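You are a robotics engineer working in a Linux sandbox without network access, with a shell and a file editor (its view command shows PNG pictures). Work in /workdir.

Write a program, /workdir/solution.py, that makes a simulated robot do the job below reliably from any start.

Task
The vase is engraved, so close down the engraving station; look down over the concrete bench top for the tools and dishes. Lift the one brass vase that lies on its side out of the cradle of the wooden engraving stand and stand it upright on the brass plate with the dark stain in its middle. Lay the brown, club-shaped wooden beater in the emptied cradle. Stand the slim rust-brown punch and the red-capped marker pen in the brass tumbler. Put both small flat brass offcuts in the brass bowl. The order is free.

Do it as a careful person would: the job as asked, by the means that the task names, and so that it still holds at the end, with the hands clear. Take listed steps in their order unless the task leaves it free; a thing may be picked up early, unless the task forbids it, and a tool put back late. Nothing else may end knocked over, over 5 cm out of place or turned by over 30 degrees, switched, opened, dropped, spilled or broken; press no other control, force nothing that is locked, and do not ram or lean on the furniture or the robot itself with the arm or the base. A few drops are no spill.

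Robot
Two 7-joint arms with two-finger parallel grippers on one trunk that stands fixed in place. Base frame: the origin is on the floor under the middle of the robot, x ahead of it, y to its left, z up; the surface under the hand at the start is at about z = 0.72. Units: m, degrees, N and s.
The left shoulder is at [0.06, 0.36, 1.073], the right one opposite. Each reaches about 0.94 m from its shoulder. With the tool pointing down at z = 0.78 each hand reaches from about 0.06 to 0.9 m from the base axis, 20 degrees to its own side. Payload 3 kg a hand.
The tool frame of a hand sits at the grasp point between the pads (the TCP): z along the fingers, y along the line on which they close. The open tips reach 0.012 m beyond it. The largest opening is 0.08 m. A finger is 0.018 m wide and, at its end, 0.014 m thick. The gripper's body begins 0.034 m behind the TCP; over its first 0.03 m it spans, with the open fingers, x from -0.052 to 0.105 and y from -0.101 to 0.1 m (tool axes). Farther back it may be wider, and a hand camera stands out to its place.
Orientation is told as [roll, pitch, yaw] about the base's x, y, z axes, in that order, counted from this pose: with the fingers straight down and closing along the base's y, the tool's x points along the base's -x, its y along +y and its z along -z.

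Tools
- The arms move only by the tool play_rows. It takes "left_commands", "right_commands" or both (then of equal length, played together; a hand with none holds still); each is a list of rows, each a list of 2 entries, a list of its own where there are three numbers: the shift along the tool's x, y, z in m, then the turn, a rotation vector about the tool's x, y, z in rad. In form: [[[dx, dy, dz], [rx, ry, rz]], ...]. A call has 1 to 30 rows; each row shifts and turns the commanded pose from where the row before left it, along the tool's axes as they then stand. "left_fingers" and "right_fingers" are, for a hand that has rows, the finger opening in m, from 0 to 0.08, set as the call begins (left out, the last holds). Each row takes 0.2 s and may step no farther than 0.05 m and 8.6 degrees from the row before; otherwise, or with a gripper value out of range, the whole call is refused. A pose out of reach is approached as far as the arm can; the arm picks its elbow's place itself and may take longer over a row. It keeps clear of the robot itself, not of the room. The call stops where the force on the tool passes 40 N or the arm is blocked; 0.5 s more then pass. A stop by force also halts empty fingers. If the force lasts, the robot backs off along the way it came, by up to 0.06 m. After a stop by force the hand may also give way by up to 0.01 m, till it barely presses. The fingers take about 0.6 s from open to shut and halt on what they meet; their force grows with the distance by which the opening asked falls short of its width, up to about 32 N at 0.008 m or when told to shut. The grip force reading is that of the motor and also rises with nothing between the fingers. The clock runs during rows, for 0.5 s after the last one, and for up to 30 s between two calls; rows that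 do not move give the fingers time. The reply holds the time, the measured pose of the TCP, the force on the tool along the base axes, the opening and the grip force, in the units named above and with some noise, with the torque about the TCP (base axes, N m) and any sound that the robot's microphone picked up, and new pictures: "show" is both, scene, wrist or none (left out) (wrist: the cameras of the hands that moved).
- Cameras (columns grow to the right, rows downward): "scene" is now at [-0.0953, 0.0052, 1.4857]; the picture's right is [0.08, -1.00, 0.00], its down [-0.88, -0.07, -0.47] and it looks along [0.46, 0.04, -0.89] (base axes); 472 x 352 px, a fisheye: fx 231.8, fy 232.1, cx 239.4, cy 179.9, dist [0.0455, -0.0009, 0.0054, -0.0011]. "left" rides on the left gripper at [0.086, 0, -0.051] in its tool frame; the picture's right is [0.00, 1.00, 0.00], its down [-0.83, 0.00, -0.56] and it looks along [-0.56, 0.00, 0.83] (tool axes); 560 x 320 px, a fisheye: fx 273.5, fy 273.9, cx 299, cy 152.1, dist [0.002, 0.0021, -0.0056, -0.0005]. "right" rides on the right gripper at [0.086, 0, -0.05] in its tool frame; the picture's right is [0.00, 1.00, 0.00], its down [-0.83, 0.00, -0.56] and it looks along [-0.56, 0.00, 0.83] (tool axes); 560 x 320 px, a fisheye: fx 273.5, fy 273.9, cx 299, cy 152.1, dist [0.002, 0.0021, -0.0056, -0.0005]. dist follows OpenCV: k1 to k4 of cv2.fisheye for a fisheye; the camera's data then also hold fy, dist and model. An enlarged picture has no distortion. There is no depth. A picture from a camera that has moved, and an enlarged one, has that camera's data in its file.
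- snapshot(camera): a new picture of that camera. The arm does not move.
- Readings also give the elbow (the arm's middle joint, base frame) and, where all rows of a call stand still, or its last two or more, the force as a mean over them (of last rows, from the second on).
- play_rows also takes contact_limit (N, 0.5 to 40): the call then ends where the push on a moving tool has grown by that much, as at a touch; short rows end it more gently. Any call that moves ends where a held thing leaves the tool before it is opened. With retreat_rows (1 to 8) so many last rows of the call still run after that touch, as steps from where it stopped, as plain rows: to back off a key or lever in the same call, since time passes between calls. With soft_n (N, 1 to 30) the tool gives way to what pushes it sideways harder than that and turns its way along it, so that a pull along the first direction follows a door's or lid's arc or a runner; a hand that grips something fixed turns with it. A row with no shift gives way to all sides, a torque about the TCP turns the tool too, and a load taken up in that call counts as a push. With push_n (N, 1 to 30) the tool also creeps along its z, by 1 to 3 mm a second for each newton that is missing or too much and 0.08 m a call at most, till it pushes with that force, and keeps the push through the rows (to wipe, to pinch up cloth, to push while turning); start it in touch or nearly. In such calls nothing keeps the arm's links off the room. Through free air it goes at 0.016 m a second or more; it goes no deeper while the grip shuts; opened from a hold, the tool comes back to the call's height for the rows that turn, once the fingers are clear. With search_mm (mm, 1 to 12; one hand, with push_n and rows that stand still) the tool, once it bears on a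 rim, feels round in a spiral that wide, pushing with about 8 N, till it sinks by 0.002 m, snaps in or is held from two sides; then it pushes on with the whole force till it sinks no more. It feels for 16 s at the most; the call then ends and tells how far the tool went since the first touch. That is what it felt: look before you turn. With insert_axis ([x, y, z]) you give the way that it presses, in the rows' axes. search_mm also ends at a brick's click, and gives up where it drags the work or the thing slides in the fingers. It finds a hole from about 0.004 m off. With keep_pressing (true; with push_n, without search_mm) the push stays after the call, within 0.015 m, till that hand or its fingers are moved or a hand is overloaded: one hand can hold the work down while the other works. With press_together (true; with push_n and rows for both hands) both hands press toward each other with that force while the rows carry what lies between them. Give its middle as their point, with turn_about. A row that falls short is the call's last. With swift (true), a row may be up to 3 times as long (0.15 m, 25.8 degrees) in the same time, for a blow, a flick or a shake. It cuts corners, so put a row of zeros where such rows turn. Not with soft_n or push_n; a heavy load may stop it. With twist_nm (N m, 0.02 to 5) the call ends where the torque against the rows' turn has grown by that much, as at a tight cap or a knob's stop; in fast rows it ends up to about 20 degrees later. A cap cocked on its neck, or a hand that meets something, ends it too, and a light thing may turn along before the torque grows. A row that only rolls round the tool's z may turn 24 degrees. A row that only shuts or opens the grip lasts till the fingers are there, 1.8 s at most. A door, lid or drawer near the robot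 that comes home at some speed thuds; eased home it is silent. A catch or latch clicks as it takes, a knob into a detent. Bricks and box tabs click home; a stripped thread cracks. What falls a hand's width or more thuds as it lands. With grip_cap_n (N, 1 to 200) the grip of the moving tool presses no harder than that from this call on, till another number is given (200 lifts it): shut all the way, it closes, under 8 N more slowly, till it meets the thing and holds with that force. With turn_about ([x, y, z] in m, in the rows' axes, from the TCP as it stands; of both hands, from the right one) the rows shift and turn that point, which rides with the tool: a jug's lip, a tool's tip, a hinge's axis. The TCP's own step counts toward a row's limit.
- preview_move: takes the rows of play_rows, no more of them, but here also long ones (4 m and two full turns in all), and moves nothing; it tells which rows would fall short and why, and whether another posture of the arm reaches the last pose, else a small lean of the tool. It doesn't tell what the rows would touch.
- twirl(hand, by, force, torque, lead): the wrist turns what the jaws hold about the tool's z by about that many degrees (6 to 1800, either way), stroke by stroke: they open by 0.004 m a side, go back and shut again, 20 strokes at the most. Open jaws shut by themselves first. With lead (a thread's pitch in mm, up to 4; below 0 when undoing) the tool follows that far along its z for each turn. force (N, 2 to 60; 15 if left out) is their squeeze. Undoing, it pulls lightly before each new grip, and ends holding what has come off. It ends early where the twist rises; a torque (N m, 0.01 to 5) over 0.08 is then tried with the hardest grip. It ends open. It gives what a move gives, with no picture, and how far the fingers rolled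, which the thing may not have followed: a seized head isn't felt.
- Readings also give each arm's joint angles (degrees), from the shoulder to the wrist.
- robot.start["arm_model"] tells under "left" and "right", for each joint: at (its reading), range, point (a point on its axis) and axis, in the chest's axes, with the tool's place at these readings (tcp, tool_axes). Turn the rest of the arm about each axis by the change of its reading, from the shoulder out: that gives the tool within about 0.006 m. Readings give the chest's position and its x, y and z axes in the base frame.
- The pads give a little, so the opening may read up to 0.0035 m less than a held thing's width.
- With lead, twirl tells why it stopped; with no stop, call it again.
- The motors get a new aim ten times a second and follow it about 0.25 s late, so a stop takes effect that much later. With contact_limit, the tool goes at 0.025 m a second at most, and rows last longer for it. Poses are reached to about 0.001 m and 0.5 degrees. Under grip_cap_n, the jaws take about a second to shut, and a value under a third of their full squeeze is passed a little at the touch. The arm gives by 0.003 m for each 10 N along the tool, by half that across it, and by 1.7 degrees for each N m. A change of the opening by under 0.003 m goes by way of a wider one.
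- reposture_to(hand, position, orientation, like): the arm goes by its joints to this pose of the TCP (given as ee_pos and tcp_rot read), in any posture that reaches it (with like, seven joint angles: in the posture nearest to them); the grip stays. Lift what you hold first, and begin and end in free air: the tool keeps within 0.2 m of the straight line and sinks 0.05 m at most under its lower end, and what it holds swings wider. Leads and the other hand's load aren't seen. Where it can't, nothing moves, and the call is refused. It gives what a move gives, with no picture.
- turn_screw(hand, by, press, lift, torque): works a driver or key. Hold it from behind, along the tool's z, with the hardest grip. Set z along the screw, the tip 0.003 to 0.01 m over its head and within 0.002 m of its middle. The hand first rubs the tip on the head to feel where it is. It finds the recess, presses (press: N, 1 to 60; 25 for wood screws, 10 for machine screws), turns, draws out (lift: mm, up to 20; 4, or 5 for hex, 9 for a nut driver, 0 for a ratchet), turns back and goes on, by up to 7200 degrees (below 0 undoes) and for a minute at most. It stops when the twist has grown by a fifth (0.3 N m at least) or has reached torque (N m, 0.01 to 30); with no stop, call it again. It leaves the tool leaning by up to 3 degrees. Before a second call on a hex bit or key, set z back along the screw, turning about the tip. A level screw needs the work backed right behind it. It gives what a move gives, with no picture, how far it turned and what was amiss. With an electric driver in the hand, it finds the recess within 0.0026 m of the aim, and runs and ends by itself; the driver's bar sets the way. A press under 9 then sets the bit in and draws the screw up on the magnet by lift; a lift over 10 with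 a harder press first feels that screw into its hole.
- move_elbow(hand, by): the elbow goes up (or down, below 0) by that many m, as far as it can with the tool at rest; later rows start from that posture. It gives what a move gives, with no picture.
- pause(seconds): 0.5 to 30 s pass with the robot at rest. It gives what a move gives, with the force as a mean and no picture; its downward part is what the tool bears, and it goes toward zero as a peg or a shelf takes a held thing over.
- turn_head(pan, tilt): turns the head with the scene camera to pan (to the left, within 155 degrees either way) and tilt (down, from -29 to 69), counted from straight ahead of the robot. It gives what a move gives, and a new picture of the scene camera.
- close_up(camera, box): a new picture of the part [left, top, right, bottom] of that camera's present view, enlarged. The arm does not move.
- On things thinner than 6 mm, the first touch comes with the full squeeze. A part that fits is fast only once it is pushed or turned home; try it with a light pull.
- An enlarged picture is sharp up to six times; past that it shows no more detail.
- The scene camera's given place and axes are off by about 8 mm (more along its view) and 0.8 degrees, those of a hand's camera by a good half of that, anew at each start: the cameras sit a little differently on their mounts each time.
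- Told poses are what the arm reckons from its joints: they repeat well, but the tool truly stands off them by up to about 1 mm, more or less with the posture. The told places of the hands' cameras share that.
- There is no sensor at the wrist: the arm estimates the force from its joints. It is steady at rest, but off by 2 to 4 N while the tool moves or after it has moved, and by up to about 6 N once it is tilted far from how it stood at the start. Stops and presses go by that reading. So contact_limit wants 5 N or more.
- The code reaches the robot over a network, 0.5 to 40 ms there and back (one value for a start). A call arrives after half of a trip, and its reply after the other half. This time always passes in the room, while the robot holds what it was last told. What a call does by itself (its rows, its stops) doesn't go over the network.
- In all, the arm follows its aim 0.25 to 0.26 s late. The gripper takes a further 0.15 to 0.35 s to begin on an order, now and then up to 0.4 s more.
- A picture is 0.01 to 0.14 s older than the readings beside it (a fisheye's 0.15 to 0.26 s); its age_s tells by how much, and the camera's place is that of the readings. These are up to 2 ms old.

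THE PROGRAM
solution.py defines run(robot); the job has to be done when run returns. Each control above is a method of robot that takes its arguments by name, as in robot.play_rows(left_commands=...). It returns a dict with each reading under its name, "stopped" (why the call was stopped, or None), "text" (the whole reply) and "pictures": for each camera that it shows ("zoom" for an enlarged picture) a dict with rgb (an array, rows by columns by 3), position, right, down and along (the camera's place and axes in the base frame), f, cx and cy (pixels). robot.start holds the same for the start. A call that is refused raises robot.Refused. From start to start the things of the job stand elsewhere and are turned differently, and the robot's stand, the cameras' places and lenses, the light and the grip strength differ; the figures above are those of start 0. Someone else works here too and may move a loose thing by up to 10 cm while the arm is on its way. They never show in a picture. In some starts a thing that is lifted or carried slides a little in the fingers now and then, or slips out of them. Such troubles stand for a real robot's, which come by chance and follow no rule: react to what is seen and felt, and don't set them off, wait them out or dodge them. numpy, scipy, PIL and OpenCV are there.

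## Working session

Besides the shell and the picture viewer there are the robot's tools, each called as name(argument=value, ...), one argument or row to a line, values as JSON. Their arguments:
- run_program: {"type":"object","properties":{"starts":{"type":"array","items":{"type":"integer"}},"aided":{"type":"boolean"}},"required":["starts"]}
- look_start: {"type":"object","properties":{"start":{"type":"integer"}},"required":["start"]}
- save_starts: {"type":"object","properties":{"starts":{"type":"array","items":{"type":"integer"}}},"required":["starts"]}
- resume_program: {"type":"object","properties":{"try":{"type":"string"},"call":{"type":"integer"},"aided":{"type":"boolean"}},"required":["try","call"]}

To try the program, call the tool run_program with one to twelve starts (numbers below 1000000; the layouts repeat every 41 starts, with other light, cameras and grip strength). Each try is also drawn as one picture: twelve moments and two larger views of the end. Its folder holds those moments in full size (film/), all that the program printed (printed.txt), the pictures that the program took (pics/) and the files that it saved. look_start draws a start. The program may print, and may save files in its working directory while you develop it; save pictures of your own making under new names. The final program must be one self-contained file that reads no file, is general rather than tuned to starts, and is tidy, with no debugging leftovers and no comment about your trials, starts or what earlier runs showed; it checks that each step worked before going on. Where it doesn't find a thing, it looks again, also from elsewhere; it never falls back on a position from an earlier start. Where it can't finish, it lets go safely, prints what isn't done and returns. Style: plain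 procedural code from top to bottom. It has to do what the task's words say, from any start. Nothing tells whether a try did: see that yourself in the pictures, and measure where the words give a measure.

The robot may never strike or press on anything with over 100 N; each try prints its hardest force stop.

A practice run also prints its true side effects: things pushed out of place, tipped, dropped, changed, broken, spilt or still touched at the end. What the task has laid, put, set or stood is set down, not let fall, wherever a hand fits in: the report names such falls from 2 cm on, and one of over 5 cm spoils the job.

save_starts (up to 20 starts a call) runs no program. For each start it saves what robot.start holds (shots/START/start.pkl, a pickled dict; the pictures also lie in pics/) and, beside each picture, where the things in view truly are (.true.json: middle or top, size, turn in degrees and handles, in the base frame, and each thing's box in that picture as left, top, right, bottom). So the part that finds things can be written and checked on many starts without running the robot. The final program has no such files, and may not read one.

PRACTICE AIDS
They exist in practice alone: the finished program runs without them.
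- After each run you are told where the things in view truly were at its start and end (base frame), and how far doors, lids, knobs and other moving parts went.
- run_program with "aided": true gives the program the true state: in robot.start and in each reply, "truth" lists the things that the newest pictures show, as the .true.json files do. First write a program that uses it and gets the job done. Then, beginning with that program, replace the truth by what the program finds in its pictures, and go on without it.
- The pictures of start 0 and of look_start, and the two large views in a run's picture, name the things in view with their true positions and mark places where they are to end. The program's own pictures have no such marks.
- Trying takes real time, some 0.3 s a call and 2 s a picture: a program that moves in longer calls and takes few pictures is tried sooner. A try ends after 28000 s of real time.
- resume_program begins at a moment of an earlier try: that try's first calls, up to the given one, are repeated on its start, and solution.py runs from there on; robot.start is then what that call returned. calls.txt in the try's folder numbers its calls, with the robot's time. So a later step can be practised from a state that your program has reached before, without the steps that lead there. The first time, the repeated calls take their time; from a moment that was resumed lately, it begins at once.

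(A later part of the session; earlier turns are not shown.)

run_program(
  starts=[137,138,140,132,148,149,150,151],
  aided=true,
)

```text
start 137: the program ran to its end; ended at 609 s after 305 calls; force stops 0; side effects: none; picture: runs/017_start137/film.png
truly, at the start (base frame, m): unfinished brass vase middle [0.777, 0.21, 1.067], turned -77.0 degrees; tarnished brass plate middle [0.47, -0.02, 0.73], turned -90.0 degrees; wooden beater middle [0.43, 0.39, 0.736], turned 0.0 degrees; stand cradle top [0.777, 0.21, 1.03], turned -77.0 degrees; marker pen middle [0.21, 0.211, 0.729], turned 98.0 degrees; brass tumbler middle [0.41, 0.302, 0.768], turned 148.0 degrees; engraving stand middle [0.782, 0.207, 0.889], turned -90.0 degrees; engraving punch middle [0.291, 0.157, 0.724], turned -91.0 degrees; brass offcut middle [0.317, -0.068, 0.724], turned -111.0 degrees; brass bowl middle [0.376, -0.23, 0.745], turned 106.0 degrees; brass offcut middle [0.331, -0.337, 0.724], turned 7.0 degrees; rail nut middle [0.734, 0.13, 1.019], turned to 0.0 degrees (shut 0.0, open 1440.0)
truly, at the end (base frame, m): unfinished brass vase middle [0.468, -0.023, 0.875], turned 86.0 degrees; tarnished brass plate middle [0.47, -0.02, 0.73], turned -90.0 degrees; wooden beater middle [0.767, 0.205, 1.063], turned -167.0 degrees; stand cradle top [0.777, 0.21, 1.03], turned -77.0 degrees; marker pen middle [0.411, 0.287, 0.791], turned 86.0 degrees; brass tumbler middle [0.41, 0.302, 0.768], turned 148.0 degrees; engraving stand middle [0.782, 0.207, 0.889], turned -90.0 degrees; engraving punch middle [0.407, 0.322, 0.78], turned -84.0 degrees; brass offcut middle [0.38, -0.235, 0.738], turned -113.0 degrees; brass bowl middle [0.379, -0.234, 0.745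], turned 109.0 degrees; finished brass vase middle [0.437, 0.731, 0.878], turned -65.0 degrees
truly, parts that move: rail nut turns from 0 (shut) to 1440 (open) degrees: 0 at the start, 0 to 0 on the way, 0 at the end; washer slides from 0 (shut) to 6 (open) mm: -0 at the start, -0 to -0 on the way, -0 at the end; rail nut turns from 0 (shut) to 1440 (open) degrees: 0 at the start, 0 to 0 on the way, 0 at the end; rail nut turns from 0 (shut) to 1440 (open) degrees: 0 at the start, 0 to 0 on the way, 0 at the end
9 survey vase:3 crad:3 plat:2 bowl:1 tumb:1 beat:3 pen:2 firs:1 seco:2 punc:1 
9 > first offcut left  3.9 [-8, 7, 12, 1, 10] real 98
46 OFF second offcut:11
85 > second offcut left  1.1 [-1, 10, 0, 1, 10] real 204
135 > punch right  2.4 [-48, 9, 0, 1, 10] real 314
210 > pen right  1.3 [-49, 16, 0, -1, 10] real 538
240 !! the pen is not in the fingers
255 survey vase:3 crad:3 plat:2 bowl:1 tumb:1 beat:3 pen:1 firs:1 seco:2 punc:2 
255 > pen right  1.1 [-51, 16, 0, -1, 10] real 699
306 again pen
344 > vase left  4.2 [-43, 25, 0, 1, 8] real 839
399 DROP vase [0.367, -0.131, 1.032]
403 !! test drop
403 !! the vase slipped out of the fingers
419 survey crad:3 plat:2 bowl:1 tumb:2 beat:3 pen:3 firs:1 seco:1 punc:2 vase:1 
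419 > vase left  5.9 [-43, 3, 0, 1, 8] real 1101
491 hold vase 9->3 dp 4 0.032
506 > beater left  8.4 [43, 0, 0, -1, 10] real 1404
582 hold beater 5->8 dp 2 0.031
593 in_place beater True 9 ([0.767, 0.205, 1.063], 9)
609 survey crad:3 plat:1 bowl:1 tumb:2 beat:4 pen:3 firs:1 seco:1 punc:2 vase:2 
609 real 1652 6

start 138: the program ran to its end; ended at 846 s after 366 calls; force stops 0; side effects: vase work was dropped, not set down; offcut was dropped, not set down; unfinished brass vase was let fall 18 cm into its place; brass offcut was let fall 8 cm into its place; picture: runs/017_start138/film.png
truly, at the start (base frame, m): unfinished brass vase middle [0.777, 0.41, 1.067], turned -77.0 degrees; tarnished brass plate middle [0.47, 0.18, 0.73], turned -90.0 degrees; wooden beater middle [0.525, 0.581, 0.736], turned 4.0 degrees; stand cradle top [0.777, 0.41, 1.03], turned -77.0 degrees; marker pen middle [0.321, 0.513, 0.729], turned 27.0 degrees; brass tumbler middle [0.408, 0.402, 0.768], turned -129.0 degrees; engraving stand middle [0.782, 0.407, 0.889], turned -90.0 degrees; engraving punch middle [0.291, 0.357, 0.724], turned -91.0 degrees; brass offcut middle [0.227, -0.02, 0.724], turned -124.0 degrees; brass bowl middle [0.351, -0.19, 0.745], turned -129.0 degrees; brass offcut middle [0.435, 0.035, 0.724], turned -40.0 degrees
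truly, at the end (base frame, m): unfinished brass vase middle [0.401, 0.247, 0.765], turned -120.0 degrees; tarnished brass plate middle [0.469, 0.182, 0.73], turned -89.0 degrees; wooden beater middle [0.768, 0.407, 1.062], turned 13.0 degrees; stand cradle top [0.777, 0.41, 1.03], turned -77.0 degrees; marker pen middle [0.428, 0.37, 0.792], turned 114.0 degrees; brass tumbler middle [0.433, 0.349, 0.768], turned -124.0 degrees; engraving stand middle [0.782, 0.407, 0.889], turned -90.0 degrees; brass offcut middle [0.352, -0.19, 0.728], turned -176.0 degrees; brass bowl middle [0.351, -0.19, 0.745], turned -129.0 degrees; brass offcut middle [0.453, 0.144, 0.728], turned 67.0 degrees
truly, parts that move: rail nut turns from 0 (shut) to 1440 (open) degrees: 0 at the start, 0 to 0 on the way, 0 at the end; washer slides from 0 (shut) to 6 (open) mm: -0 at the start, -0 to -0 on the way, -0 at the end; rail nut turns from 0 (shut) to 1440 (open) degrees: 0 at the start, 0 to 0 on the way, 0 at the end; rail nut turns from 0 (shut) to 1440 (open) degrees: 0 at the start, 0 to 0 on the way, 0 at the end
11 survey vase:2 crad:2 plat:1 bowl:1 tumb:0 beat:4 pen:1 firs:1 seco:4 punc:1 
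11 > first offcut left  1.2 [-4, 7, 0, 1, 10] real 103
65 DROP first offcut [0.457, 0.144, 0.84]
69 !! test drop
69 !! the first offcut slipped out of the fingers
88 survey vase:3 crad:2 plat:0 bowl:2 tumb:1 beat:4 pen:1 seco:1 punc:1 MISSING first offcut
129 survey vase:3 crad:2 plat:1 bowl:1 tumb:1 beat:6 pen:2 seco:1 punc:1 MISSING first offcut
168 survey vase:2 crad:2 plat:1 bowl:2 tumb:1 beat:4 pen:2 seco:1 punc:1 MISSING first offcut
168 > second offcut left  1.3 [-4, 8, 0, 1, 10] real 532
248 > punch right SPOT 2.9 [14, -13, 0, 1, 10] real 672
269 TRUE MOVE tumbler [0.025, -0.051, 0.0] 0
275 > punch left  5.9 [-46, 17, 0, 1, 5] real 722
314 REFUSED it found no way there; nothing moved
357 > pen left  2.1 [48, -20, 0, -1, 10] real 856
386 !! the pen is not in the fingers
402 survey vase:3 crad:2 plat:1 bowl:2 tumb:1 beat:4 pen:2 seco:2 punc:2 MISSING first offcut
443 survey vase:2 crad:2 plat:1 bowl:1 tumb:1 beat:6 pen:2 seco:1 punc:1 MISSING first offcut
482 survey vase:2 crad:2 plat:2 bowl:2 tumb:1 beat:3 pen:2 seco:2 punc:1 MISSING first offcut
482 > pen left  2.4 [53, -19, 0, -1, 10] real 1234
547 OFF beater:9
567 > vase left  2.2 [-43, 25, 0, 1, 8] real 1383
580 OFF beater:9
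613 DROP vase [0.503, 0.15, 0.995]
618 !! test drop
618 !! the vase slipped out of the fingers
632 survey crad:2 plat:1 bowl:2 tumb:1 beat:4 pen:2 seco:2 punc:2 vase:6 MISSING first offcut
674 survey crad:2 plat:2 bowl:1 tumb:1 beat:6 pen:1 seco:1 punc:2 vase:6 MISSING first offcut
713 survey crad:2 plat:1 bowl:2 tumb:0 beat:3 pen:2 seco:2 punc:2 vase:5 MISSING first offcut
713 > beater left  3.6 [-5, 27, 0, 1, 10] real 1826
788 hold beater 4->12 dp 3 0.037
846 in_place beater True 10 ([0.768, 0.407, 1.062], 12)
846 survey crad:2 plat:1 bowl:2 tumb:1 beat:10 pen:2 seco:2 punc:2 vase:6 MISSING first offcut
846 !! Not done: the first offcut is not in its place, the bowl.
846 !! Not done: the vase is not in its place, the plate.
846 real 2185 4

start 140: the program ran to its end; ended at 1235 s after 546 calls; force stops 0; side effects: vase work was dropped, not set down; offcut was dropped, not set down; brass offcut was let fall 9 cm into its place; picture: runs/017_start140/film.png
truly, at the start (base frame, m): unfinished brass vase middle [0.827, 0.111, 1.067], turned -77.0 degrees; tarnished brass plate middle [0.505, -0.193, 0.73], turned 167.0 degrees; wooden beater middle [0.474, 0.265, 0.736], turned 40.0 degrees; stand cradle top [0.827, 0.11, 1.03], turned -77.0 degrees; marker pen middle [0.291, 0.24, 0.729], turned 89.0 degrees; brass tumbler middle [0.419, 0.004, 0.768], turned 20.0 degrees; engraving stand middle [0.832, 0.107, 0.889], turned -90.0 degrees; engraving punch middle [0.341, 0.058, 0.724], turned -91.0 degrees; brass offcut middle [0.29, -0.075, 0.724], turned -76.0 degrees; brass bowl middle [0.302, -0.253, 0.745], turned 102.0 degrees; brass offcut middle [0.348, -0.423, 0.724], turned -108.0 degrees; rail nut middle [0.784, 0.03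, 1.019], turned to 0.0 degrees (shut 0.0, open 1440.0)
truly, at the end (base frame, m): unfinished brass vase middle [0.959, -0.447, 0.759], turned -38.0 degrees; tarnished brass plate middle [0.505, -0.193, 0.73], turned 167.0 degrees; wooden beater middle [0.822, 0.108, 1.061], turned 13.0 degrees; stand cradle top [0.827, 0.11, 1.03], turned -77.0 degrees; marker pen middle [0.425, -0.017, 0.792], turned 109.0 degrees; brass tumbler middle [0.419, 0.004, 0.768], turned 20.0 degrees; engraving stand middle [0.832, 0.107, 0.889], turned -90.0 degrees; engraving punch middle [0.407, 0.018, 0.78], turned -55.0 degrees; brass offcut middle [0.302, -0.255, 0.728], turned -74.0 degrees; brass bowl middle [0.302, -0.253, 0.745], turned 102.0 degrees; brass offcut middle [0.476, -0.178, 0.728], turned 145.0 degrees; finished brass vase middle [0.487, 0.631, 0.878], turned -65.0 degrees
truly, parts that move: rail nut turns from 0 (shut) to 1440 (open) degrees: 0 at the start, 0 to 0 on the way, 0 at the end; washer slides from 0 (shut) to 6 (open) mm: -0 at the start, -0 to -0 on the way, 0 at the end; rail nut turns from 0 (shut) to 1440 (open) degrees: 0 at the start, 0 to 0 on the way, -0 at the end; rail nut turns from 0 (shut) to 1440 (open) degrees: 0 at the start, 0 to 0 on the way, 0 at the end; rail nut turns from 0 (shut) to 1440 (open) degrees: 0 at the start, 0 to 0 on the way, 0 at the end
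eat:2 pen:3 seco:3 punc:5 vase:12 MISSING first offcut
530 > vase left  0.9 [-43, 25, 107, 1, 8] real 1459
570 > vase right  0.9 [-43, 25, 132, 1, 8] real 1502
599 STOP stopped in row 3 (right hand): the held thing left the tool; the commanded pose is now the
604 TARGET MOVE vase [0.083, -0.065, 0.0]
604 !! the vase is not in the fingers
619 survey crad:1 plat:0 bowl:1 tumb:0 beat:2 pen:3 seco:3 punc:5 vase:128 firs:51 
619 > first offcut left  2.5 [6, 11, 0, 1, 10] real 1658
658 OFF vase:128 first offcut:51
658 !! the first offcut is not where it was
678 survey crad:1 plat:1 bowl:1 tumb:0 beat:2 pen:2 seco:2 punc:4 vase:117 firs:52 
678 > first offcut left  2.5 [-5, 5, 0, 1, 10] real 1793
717 OFF vase:117 first offcut:52
717 !! the first offcut is not where it was
734 survey crad:1 plat:0 bowl:1 tumb:0 beat:1 pen:3 seco:3 punc:4 vase:129 firs:52 
734 > first offcut left  2.3 [-4, 11, 0, 1, 10] real 1921
771 OFF vase:129 first offcut:52
771 !! the first offcut is not where it was
791 survey crad:1 plat:1 bowl:1 tumb:0 beat:2 pen:2 seco:2 punc:4 vase:126 firs:51 
791 > first offcut left  2.8 [1, 7, 0, 1, 10] real 2056
830 OFF vase:126 first offcut:51
830 !! the first offcut is not where it was
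849 survey crad:1 plat:1 bowl:1 tumb:0 beat:1 pen:2 seco:3 punc:4 vase:128 firs:52 
849 > first offcut left  2.7 [-1, 6, 0, 1, 10] real 2195
887 OFF vase:128 first offcut:52
887 !! the first offcut is not where it was
908 survey crad:1 plat:1 bowl:1 tumb:0 beat:1 pen:3 seco:3 punc:4 vase:118 firs:52 
908 > first offcut left  2.4 [-3, 14, 0, 1, 10] real 2312
946 OFF vase:118 first offcut:52
946 !! the first offcut is not where it was
965 survey crad:1 plat:1 bowl:1 tumb:0 beat:1 pen:3 seco:3 punc:4 vase:127 firs:52 
965 > first offcut left  2.7 [-1, 13, 0, 1, 10] real 2417
1003 OFF vase:127 first offcut:52
1003 !! the first offcut is not where it was
1022 survey crad:1 plat:1 bowl:1 tumb:0 beat:2 pen:2 seco:3 punc:4 vase:127 firs:52 
1022 > vase right  1.9 [-43, 25, 0, 1, 8] real 2528
1066 OFF vase:10 first offcut:52
1066 > beater left  3.9 [-6, 28, 0, 1, 10] real 2593
1105 OFF vase:10 first offcut:52
1139 OFF vase:10 first offcut:52
1139 hold beater 2->7 dp 1 0.037
1196 survey crad:1 plat:1 bowl:1 tumb:1 beat:1 pen:1 seco:2 punc:4 vase:5 firs:52 
1235 survey crad:1 plat:1 bowl:1 tumb:0 beat:1 pen:2 seco:2 punc:4 vase:5 firs:52 
1235 !! Not done: the first offcut is not in its place, the bowl.
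1235 !! Not done: the vase is not in its place, the plate.
1235 real 2965 4

start 132: the program ran to its end; ended at 580 s after 292 calls; force stops 0; side effects: vase work was dropped, not set down; unfinished brass vase was let fall 18 cm into its place; picture: runs/017_start132/film.png
truly, at the start (base frame, m): unfinished brass vase middle [0.777, 0.31, 1.067], turned -77.0 degrees; tarnished brass plate middle [0.47, 0.08, 0.73], turned -90.0 degrees; wooden beater middle [0.43, 0.49, 0.736], turned 0.0 degrees; stand cradle top [0.777, 0.31, 1.03], turned -77.0 degrees; marker pen middle [0.325, 0.221, 0.729], turned -86.0 degrees; brass tumbler middle [0.318, 0.375, 0.768], turned 82.0 degrees; engraving stand middle [0.782, 0.307, 0.889], turned -90.0 degrees; engraving punch middle [0.291, 0.257, 0.724], turned -91.0 degrees; brass offcut middle [0.226, -0.032, 0.724], turned 6.0 degrees; brass bowl middle [0.366, -0.116, 0.745], turned -11.0 degrees; brass offcut middle [0.273, -0.236, 0.724], turned -178.0 degrees; rail nut middle [0.734, 0.23, 1.019], turned to 0.0 degrees (shut 0.0, open 1440.0)
truly, at the end (base frame, m): unfinished brass vase middle [0.46, 0.079, 0.875], turned -147.0 degrees; tarnished brass plate middle [0.461, 0.081, 0.73], turned -82.0 degrees; wooden beater middle [0.78, 0.31, 1.06], turned -167.0 degrees; stand cradle top [0.777, 0.31, 1.03], turned -77.0 degrees; marker pen middle [0.331, 0.357, 0.792], turned -72.0 degrees; brass tumbler middle [0.318, 0.375, 0.768], turned 82.0 degrees; engraving stand middle [0.782, 0.307, 0.889], turned -90.0 degrees; engraving punch middle [0.305, 0.389, 0.78], turned -47.0 degrees; brass offcut middle [0.369, -0.115, 0.74], turned 37.0 degrees; brass bowl middle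 [0.366, -0.116, 0.745], turned -11.0 degrees
truly, parts that move: rail nut turns from 0 (shut) to 1440 (open) degrees: 0 at the start, 0 to 0 on the way, 0 at the end; washer slides from 0 (shut) to 6 (open) mm: -0 at the start, -0 to -0 on the way, 0 at the end; rail nut turns from 0 (shut) to 1440 (open) degrees: 0 at the start, 0 to 0 on the way, 0 at the end; rail nut turns from 0 (shut) to 1440 (open) degrees: 0 at the start, 0 to 0 on the way, 0 at the end
10 survey vase:2 crad:2 plat:1 bowl:1 tumb:0 beat:1 pen:1 firs:1 seco:2 punc:1 
10 > first offcut left  0.9 [-5, 9, 0, 1, 10] real 100
87 > second offcut left  1.1 [-2, -7, 0, 1, 10] real 207
137 > punch right SPOT 5.4 [-47, -22, 0, 1, 10] real 335
197 hold punch 1->7 dp -7 0.009
215 > punch right  2.1 [-48, 29, 0, 1, 10] real 524
278 > pen right  1.3 [53, -21, 0, -1, 10] real 666
305 again pen
347 > vase left  2.7 [-43, 25, 0, 1, 8] real 791
394 DROP vase [0.478, 0.018, 1.004]
396 TRUE MOVE plate [-0.009, 0.001, 0.0] 0
398 !! test drop
398 !! the vase slipped out of the fingers
414 survey crad:2 plat:1 bowl:1 tumb:1 beat:2 pen:6 firs:1 seco:5 punc:4 vase:1 
414 > vase right  3.2 [-43, 25, 0, 1, 8] real 1043
484 hold vase 8->5 dp 3 0.032
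499 > beater left  2.6 [-31, -17, 0, -1, 10] real 1222
563 in_place beater True 14 ([0.78, 0.31, 1.06], 8)
580 survey crad:2 plat:2 bowl:1 tumb:1 beat:8 pen:5 firs:0 seco:5 punc:4 vase:3 
580 real 1446 6

start 148: the program ran to its end; ended at 600 s after 310 calls; force stops 0; side effects: none; picture: runs/017_start148/film.png
truly, at the start (base frame, m): unfinished brass vase middle [0.777, 0.111, 1.067], turned -77.0 degrees; tarnished brass plate middle [0.455, -0.199, 0.73], turned -46.0 degrees; wooden beater middle [0.529, 0.297, 0.736], turned 13.0 degrees; stand cradle top [0.777, 0.11, 1.03], turned -77.0 degrees; marker pen middle [0.248, 0.239, 0.729], turned -174.0 degrees; brass tumbler middle [0.414, 0.174, 0.768], turned -66.0 degrees; engraving stand middle [0.782, 0.107, 0.889], turned -90.0 degrees; engraving punch middle [0.291, 0.058, 0.724], turned -91.0 degrees; brass offcut middle [0.347, 0.024, 0.724], turned -58.0 degrees; brass bowl middle [0.349, -0.507, 0.745], turned -49.0 degrees; brass offcut middle [0.246, -0.245, 0.724], turned -128.0 degrees; rail nut middle [0.734, 0.03, 1.019], turned to 0.0 degrees (shut 0.0, open 1440.0)
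truly, at the end (base frame, m): unfinished brass vase middle [0.453, -0.196, 0.875], turned 133.0 degrees; tarnished brass plate middle [0.455, -0.199, 0.73], turned -45.0 degrees; wooden beater middle [0.778, 0.109, 1.06], turned 13.0 degrees; stand cradle top [0.777, 0.11, 1.03], turned -77.0 degrees; marker pen middle [0.413, 0.155, 0.791], turned -118.0 degrees; brass tumbler middle [0.414, 0.174, 0.768], turned -63.0 degrees; engraving stand middle [0.782, 0.107, 0.889], turned -90.0 degrees; brass offcut middle [0.355, -0.511, 0.74], turned 146.0 degrees; brass bowl middle [0.349, -0.507, 0.745], turned -49.0 degrees; brass offcut middle [0.347, -0.509, 0.733], turned -15.0 degrees; finished brass vase middle [0.437, 0.631, 0.878], turned -65.0 degrees
truly, parts that move: rail nut turns from 0 (shut) to 1440 (open) degrees: 0 at the start, 0 to 0 on the way, 0 at the end; washer slides from 0 (shut) to 6 (open) mm: -0 at the start, -0 to -0 on the way, -0 at the end; rail nut turns from 0 (shut) to 1440 (open) degrees: 0 at the start, 0 to 0 on the way, 0 at the end; rail nut turns from 0 (shut) to 1440 (open) degrees: 0 at the start, 0 to 0 on the way, 0 at the end
9 survey vase:1 crad:1 plat:3 bowl:4 tumb:2 beat:2 pen:5 firs:4 seco:3 punc:4 
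9 > first offcut right  6.4 [6, 8, 0, 1, 5] real 88
86 > second offcut right  2.3 [-1, -7, 0, -1, 10] real 201
93 OFF second offcut:6
140 > punch right  4.8 [-48, 5, 0, 1, 10] real 318
206 > pen right  2.6 [-50, 7, 0, -1, 10] real 531
240 DROP pen [0.484, -0.211, 0.907]
245 !! test drop
245 !! the pen slipped out of the fingers
260 survey vase:3 crad:1 plat:3 bowl:3 tumb:3 beat:3 firs:4 seco:6 punc:1 pen:4 
260 > pen left  1.4 [49, -20, 0, 1, 10] real 713
332 hold pen 2->7 dp -3 0.017
354 > vase right  1.9 [-43, 25, 0, 1, 8] real 855
403 DROP vase [0.631, -0.337, 1.054]
408 !! test drop
408 !! the vase slipped out of the fingers
423 survey crad:1 plat:3 bowl:3 tumb:3 beat:3 firs:4 seco:6 punc:2 pen:10 vase:2 
423 > vase right  2.4 [-43, 25, 0, 1, 8] real 1099
510 > beater left  6.3 [-25, 19, 0, 1, 10] real 1285
583 in_place beater True 10 ([0.778, 0.109, 1.06], 12)
600 survey crad:1 plat:3 bowl:3 tumb:3 beat:2 firs:5 seco:6 punc:1 pen:10 vase:3 
600 real 1525 6

start 149: the program ran to its end; ended at 1066 s after 504 calls; force stops 2, the hardest at 52 N; side effects: none; picture: runs/017_start149/film.png
truly, at the start (base frame, m): unfinished brass vase middle [0.777, 0.21, 1.067], turned -77.0 degrees; tarnished brass plate middle [0.47, -0.02, 0.73], turned -90.0 degrees; wooden beater middle [0.43, 0.39, 0.736], turned 0.0 degrees; stand cradle top [0.777, 0.21, 1.03], turned -77.0 degrees; marker pen middle [0.256, 0.297, 0.729], turned -134.0 degrees; brass tumbler middle [0.446, 0.177, 0.768], turned 116.0 degrees; engraving stand middle [0.782, 0.207, 0.889], turned -90.0 degrees; engraving punch middle [0.291, 0.157, 0.724], turned -91.0 degrees; brass offcut middle [0.254, -0.016, 0.724], turned -101.0 degrees; brass bowl middle [0.252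, -0.205, 0.745], turned -134.0 degrees; brass offcut middle [0.358, -0.42, 0.724], turned 83.0 degrees; rail nut middle [0.734, 0.13, 1.019], turned to 0.0 degrees (shut 0.0, open 1440.0)
truly, at the end (base frame, m): unfinished brass vase middle [0.482, -0.011, 0.761], turned -10.0 degrees; tarnished brass plate middle [0.472, -0.028, 0.73], turned -90.0 degrees; wooden beater middle [0.775, 0.208, 1.061], turned -167.0 degrees; stand cradle top [0.777, 0.209, 1.03], turned -77.0 degrees; marker pen middle [0.439, 0.168, 0.791], turned -7.0 degrees; brass tumbler middle [0.446, 0.177, 0.768], turned 116.0 degrees; engraving stand middle [0.782, 0.206, 0.889], turned -90.0 degrees; brass offcut middle [0.255, -0.207, 0.74], turned -148.0 degrees; brass bowl middle [0.252, -0.205, 0.745], turned -134.0 degrees; finished brass vase middle [0.437, 0.731, 0.878], turned -65.0 degrees
truly, parts that move: rail nut turns from 0 (shut) to 1440 (open) degrees: 0 at the start, 0 to 0 on the way, 0 at the end; washer slides from 0 (shut) to 6 (open) mm: -0 at the start, -0 to -0 on the way, -0 at the end; rail nut turns from 0 (shut) to 1440 (open) degrees: 0 at the start, 0 to 0 on the way, 0 at the end; rail nut turns from 0 (shut) to 1440 (open) degrees: 0 at the start, 0 to 0 on the way, 0 at the end; rail nut turns from 0 (shut) to 1440 (open) degrees: 0 at the start, 0 to 0 on the way, 0 at the end; rail nut turns from 0 (shut) to 1440 (open) degrees: 0 at the start, 0 to 0 on the way, 0 at the end
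1.8 [-56, 22, 0, -1, 10] real 687
350 > vase left  4.3 [-43, 25, 0, 1, 8] real 820
401 DROP vase [0.47, -0.028, 0.98]
405 !! test drop
414 hold vase 55->55 dp 0 0.032
420 again vase
430 hold vase 52->52 dp 0 0.031
436 again vase
441 hold vase 52->52 dp 0 0.031
447 again vase
447 again vase
447 again vase
464 TRUE MOVE plate [0.002, -0.008, 0.0] 0
468 STOP stopped (left hand): the force on the tool passed its limit at 45 N (the readings are from
468 !! stopped (left hand): the force on the tool passed its limit at 45 N (the readings are from after the stop); th
472 STOP stopped (left hand): the force on the tool passed its limit at 52 N (the readings are from
472 !! stopped (left hand): the force on the tool passed its limit at 52 N (the readings are from after the stop); th
472 !! the vase slipped out of the fingers
489 survey crad:2 plat:1 bowl:1 tumb:2 beat:3 firs:1 seco:2 punc:2 pen:3 vase:2 
489 > vase right SPOT 5.9 [-43, -15, 0, 1, 8] real 1329
537 !! the hand did not get to the vase
552 survey crad:2 plat:1 bowl:1 tumb:2 beat:3 firs:1 seco:3 punc:2 pen:2 vase:3 
552 > vase right  6.1 [-43, -14, 0, 1, 8] real 1507
600 !! the hand did not get to the vase
616 survey crad:2 plat:1 bowl:1 tumb:2 beat:3 firs:1 seco:2 punc:2 pen:2 vase:2 
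616 > vase right  6.2 [-43, -14, 0, 1, 8] real 1685
664 !! the hand did not get to the vase
680 survey crad:2 plat:1 bowl:1 tumb:2 beat:3 firs:1 seco:3 punc:2 pen:2 vase:2 
680 > vase right SPOT 6.0 [-43, -15, 0, 1, 8] real 1861
725 !! the hand did not get to the vase
741 survey crad:2 plat:1 bowl:1 tumb:2 beat:3 firs:1 seco:3 punc:2 pen:2 vase:2 
741 > vase right SPOT 6.5 [-43, -15, 0, 1, 8] real 2051
788 !! the hand did not get to the vase
803 survey crad:2 plat:1 bowl:1 tumb:2 beat:4 firs:1 seco:2 punc:2 pen:3 vase:2 
803 > vase right SPOT 7.1 [-43, -15, 0, 1, 8] real 2257
850 !! the hand did not get to the vase
868 survey crad:2 plat:1 bowl:1 tumb:1 beat:3 firs:1 seco:2 punc:1 pen:2 vase:357 
868 > vase right  1.3 [-43, 25, 0, 1, 8] real 2374
905 OFF vase:357
905 !! the vase is not where it was
924 survey crad:2 plat:1 bowl:1 tumb:2 beat:4 firs:1 seco:3 punc:2 pen:3 vase:2 
924 > beater left  2.9 [-20, -16, 0, -1, 10] real 2484
1008 in_place beater True 8 ([0.775, 0.208, 1.061], 9)
1026 survey crad:2 plat:1 bowl:1 tumb:2 beat:3 firs:1 seco:3 punc:2 pen:3 vase:2 
1066 survey crad:2 plat:2 bowl:1 tumb:2 beat:3 firs:0 seco:3 punc:2 pen:3 vase:2 
1066 !! Not done: the vase is not in its place, the plate.
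1066 real 2736 5

start 150: the program ran to its end; ended at 746 s after 348 calls; force stops 0; side effects: vase work was dropped, not set down; picture: runs/017_start150/film.png
truly, at the start (base frame, m): unfinished brass vase middle [0.777, 0.31, 1.067], turned -77.0 degrees; tarnished brass plate middle [0.532, 0.054, 0.73], turned 170.0 degrees; wooden beater middle [0.492, 0.335, 0.736], turned -81.0 degrees; stand cradle top [0.777, 0.31, 1.03], turned -77.0 degrees; marker pen middle [0.334, 0.435, 0.729], turned 6.0 degrees; brass tumbler middle [0.394, 0.35, 0.768], turned -94.0 degrees; engraving stand middle [0.782, 0.307, 0.889], turned -90.0 degrees; engraving punch middle [0.291, 0.257, 0.724], turned -91.0 degrees; brass offcut middle [0.227, 0.142, 0.724], turned -88.0 degrees; brass bowl middle [0.253, -0.062, 0.745], turned -119.0 degrees; brass offcut middle [0.297, -0.28, 0.724], turned 146.0 degrees; rail nut middle [0.734, 0.23, 1.019], turned to 0.0 degrees (shut 0.0, open 1440.0)
truly, at the end (base frame, m): unfinished brass vase middle [1.142, 0.025, 0.76], turned 178.0 degrees; tarnished brass plate middle [0.537, 0.055, 0.73], turned 169.0 degrees; wooden beater middle [0.492, 0.335, 0.736], turned -81.0 degrees; stand cradle top [0.777, 0.31, 1.03], turned -77.0 degrees; marker pen middle [0.398, 0.328, 0.792], turned 93.0 degrees; brass tumbler middle [0.394, 0.35, 0.768], turned -94.0 degrees; engraving stand middle [0.782, 0.307, 0.889], turned -90.0 degrees; brass offcut middle [0.252, -0.062, 0.741], turned -90.0 degrees; brass bowl middle [0.253, -0.062, 0.745], turned -119.0 degrees; brass offcut middle [0.252, -0.062, 0.733], turned -55.0 degrees
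truly, parts that move: rail nut turns from 0 (shut) to 1440 (open) degrees: 0 at the start, 0 to 0 on the way, 0 at the end; washer slides from 0 (shut) to 6 (open) mm: -0 at the start, -0 to -0 on the way, -0 at the end; rail nut turns from 0 (shut) to 1440 (open) degrees: 0 at the start, 0 to 0 on the way, 0 at the end; rail nut turns from 0 (shut) to 1440 (open) degrees: 0 at the start, 0 to 0 on the way, 0 at the end; rail nut turns from 0 (shut) to 1440 (open) degrees: 0 at the start, 0 to 0 on the way, 0 at the end; rail nut turns from 0 (shut) to 1440 (open) degrees: 0 at the start, 0 to 0 on the way, 0 at the end
10 survey vase:2 crad:2 plat:2 bowl:1 tumb:1 beat:2 pen:0 firs:2 seco:3 punc:0 
10 > first offcut left  1.6 [1, -14, 0, -1, 10] real 85
86 > second offcut right  1.7 [6, -9, 0, -1, 10] real 198
147 > punch right SPOT 1.2 [-2, -9, 0, -1, 10] real 324
205 > punch right  1.7 [-49, 19, 0, 1, 10] real 475
248 hold punch 8->3 dp -5 0.009
270 > pen left SPOT 7.1 [-20, 17, 0, -1, 5] real 714
333 again pen
372 > pen right  1.4 [-54, 15, 0, -1, 10] real 859
411 !! the pen is not in the fingers
429 survey vase:3 crad:2 plat:1 bowl:1 tumb:0 beat:2 pen:0 firs:1 seco:2 punc:1 
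429 > pen right  1.3 [-53, 24, 0, 1, 10] real 1031
479 TARGET MOVE pen [0.078, 0.047, 0.0]
489 !! the pen is not in the fingers
508 survey vase:2 crad:2 plat:1 bowl:1 tumb:1 beat:2 pen:0 firs:1 seco:1 punc:1 
508 > pen left  3.7 [-49, 6, 0, -1, 10] real 1214
595 > vase left  5.1 [-43, 25, 0, 1, 8] real 1367
646 DROP vase [0.646, 0.066, 1.119]
650 !! test drop
650 !! the vase slipped out of the fingers
666 survey crad:2 plat:1 bowl:1 tumb:1 beat:3 pen:5 firs:1 seco:2 punc:1 MISSING vase
707 survey crad:2 plat:1 bowl:1 tumb:0 beat:2 pen:6 firs:1 seco:2 punc:1 MISSING vase
746 survey crad:2 plat:2 bowl:0 tumb:0 beat:3 pen:5 firs:1 seco:1 punc:0 MISSING vase
746 !! Not done: the vase is not in its place, the plate.
746 !! Not done: the beater is not in its place, the cradle.
746 real 1769 4

start 151: the program ran to its end; ended at 754 s after 373 calls; force stops 0; side effects: offcut was dropped, not set down; brass offcut was let fall 8 cm into its place; picture: runs/017_start151/film.png
truly, at the start (base frame, m): unfinished brass vase middle [0.877, 0.21, 1.067], turned -77.0 degrees; tarnished brass plate middle [0.565, -0.158, 0.73], turned 94.0 degrees; wooden beater middle [0.613, 0.408, 0.736], turned 168.0 degrees; stand cradle top [0.877, 0.21, 1.03], turned -77.0 degrees; marker pen middle [0.36, 0.327, 0.729], turned 177.0 degrees; brass tumbler middle [0.535, 0.161, 0.768], turned -68.0 degrees; engraving stand middle [0.882, 0.207, 0.889], turned -90.0 degrees; engraving punch middle [0.391, 0.157, 0.724], turned -91.0 degrees; brass offcut middle [0.346, -0.283, 0.724], turned 28.0 degrees; brass bowl middle [0.371, -0.066, 0.745], turned 108.0 degrees; brass offcut middle [0.444, -0.31, 0.724], turned 39.0 degrees
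truly, at the end (base frame, m): unfinished brass vase middle [0.567, -0.173, 0.879], turned -8.0 degrees; tarnished brass plate middle [0.567, -0.157, 0.73], turned 95.0 degrees; wooden beater middle [0.861, 0.206, 1.064], turned -167.0 degrees; stand cradle top [0.877, 0.21, 1.03], turned -77.0 degrees; marker pen middle [0.533, 0.15, 0.791], turned -84.0 degrees; brass tumbler middle [0.535, 0.161, 0.768], turned -68.0 degrees; engraving stand middle [0.882, 0.207, 0.889], turned -90.0 degrees; brass offcut middle [0.372, -0.066, 0.728], turned -5.0 degrees; brass bowl middle [0.371, -0.066, 0.745], turned 108.0 degrees; brass offcut middle [0.575, -0.122, 0.728], turned 13.0 degrees
truly, parts that move: washer slides from 0 (shut) to 6 (open) mm: -0 at the start, -0 to -0 on the way, -0 at the end; rail nut turns from 0 (shut) to 1440 (open) degrees: 0 at the start, 0 to 0 on the way, 0 at the end; rail nut turns from 0 (shut) to 1440 (open) degrees: 0 at the start, 0 to 0 on the way, 0 at the end; rail nut turns from 0 (shut) to 1440 (open) degrees: 0 at the start, 0 to 0 on the way, 0 at the end
9 survey vase:2 crad:2 plat:1 bowl:0 tumb:1 beat:3 pen:1 firs:1 seco:2 punc:2 
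9 > first offcut right  1.5 [5, -10, 0, -1, 10] real 98
60 DROP first offcut [0.579, -0.122, 0.84]
64 !! test drop
64 !! the first offcut slipped out of the fingers
79 survey vase:2 crad:2 plat:2 bowl:0 tumb:1 beat:2 pen:0 seco:2 punc:1 MISSING first offcut
121 survey vase:3 crad:2 plat:1 bowl:1 tumb:1 beat:2 pen:0 seco:2 punc:1 MISSING first offcut
160 survey vase:2 crad:2 plat:1 bowl:1 tumb:1 beat:2 pen:1 seco:2 punc:1 MISSING first offcut
160 > second offcut left  1.5 [3, -2, 0, 1, 10] real 460
243 > punch right  1.5 [-49, 26, 0, 1, 10] real 602
310 > pen left  1.0 [-55, 23, 0, 1, 10] real 726
381 > vase left  2.9 [-43, 25, 0, 1, 8] real 848
431 DROP vase [0.458, -0.24, 1.016]
436 !! test drop
436 !! the vase slipped out of the fingers
453 survey crad:2 plat:2 bowl:1 tumb:1 beat:3 pen:3 seco:1 punc:2 vase:2 MISSING first offcut
495 survey crad:2 plat:1 bowl:1 tumb:1 beat:2 pen:3 seco:1 punc:3 vase:1 MISSING first offcut
534 survey crad:2 plat:1 bowl:1 tumb:1 beat:3 pen:3 seco:1 punc:2 vase:1 MISSING first offcut
534 > vase right  1.2 [-43, 25, -42, 1, 8] real 1355
569 > vase right  0.9 [-43, 25, -18, 1, 8] real 1398
576 > vase right  1.1 [-43, 25, 164, 1, 8] real 1420
584 > vase right  1.0 [-43, 25, -52, 1, 8] real 1443
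592 > vase right  1.0 [-43, 25, -26, 1, 8] real 1466
600 > vase left  1.0 [-43, 25, -65, 1, 8] real 1482
616 > vase right  1.0 [-43, 25, -177, 1, 8] real 1507
673 > beater left  3.6 [3, -24, 0, -1, 10] real 1630
754 in_place beater True 11 ([0.861, 0.206, 1.064], 9)
754 survey crad:2 plat:2 bowl:1 tumb:2 beat:11 pen:2 seco:1 punc:3 vase:1 MISSING first offcut
754 !! Not done: the first offcut is not in its place, the bowl.
754 real 1806 5
```

```bash
cd /workdir && ls && wc -l src/*.py dev/*.py tools/*.py
```

```text
__pycache__
dev
pics
runs
shots
solution.py
src
src_v015
start0
tools
    26 src/1_head.py
   161 src/2_arm.py
   122 src/3_cam.py
   285 src/4_find.py
   304 src/5_plan.py
   105 src/6_move.py
   198 src/7_look.py
   174 src/8_job.py
    55 dev/base.py
    28 dev/drop.py
    17 dev/e1.py
    22 dev/e2.py
    42 dev/e3.py
    23 dev/e4.py
    26 dev/e5.py
    75 dev/log1.py
    58 dev/truth1.py
    16 tools/cal.py
    16 tools/calls.py
    24 tools/cam.py
    13 tools/data.py
    16 tools/ev.py
    23 tools/fallen.py
    11 tools/find1.py
    10 tools/find2.py
    13 tools/lay.py
     6 tools/lib.py
    14 tools/pics.py
    15 tools/pics2.py
     9 tools/plan1.py
    16 tools/plan2.py
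    17 tools/plan3.py
    26 tools/replay.py
    44 tools/sets.py
     3 tools/sub.py
    14 tools/tab.py
     9 tools/up.py
  2036 total
```

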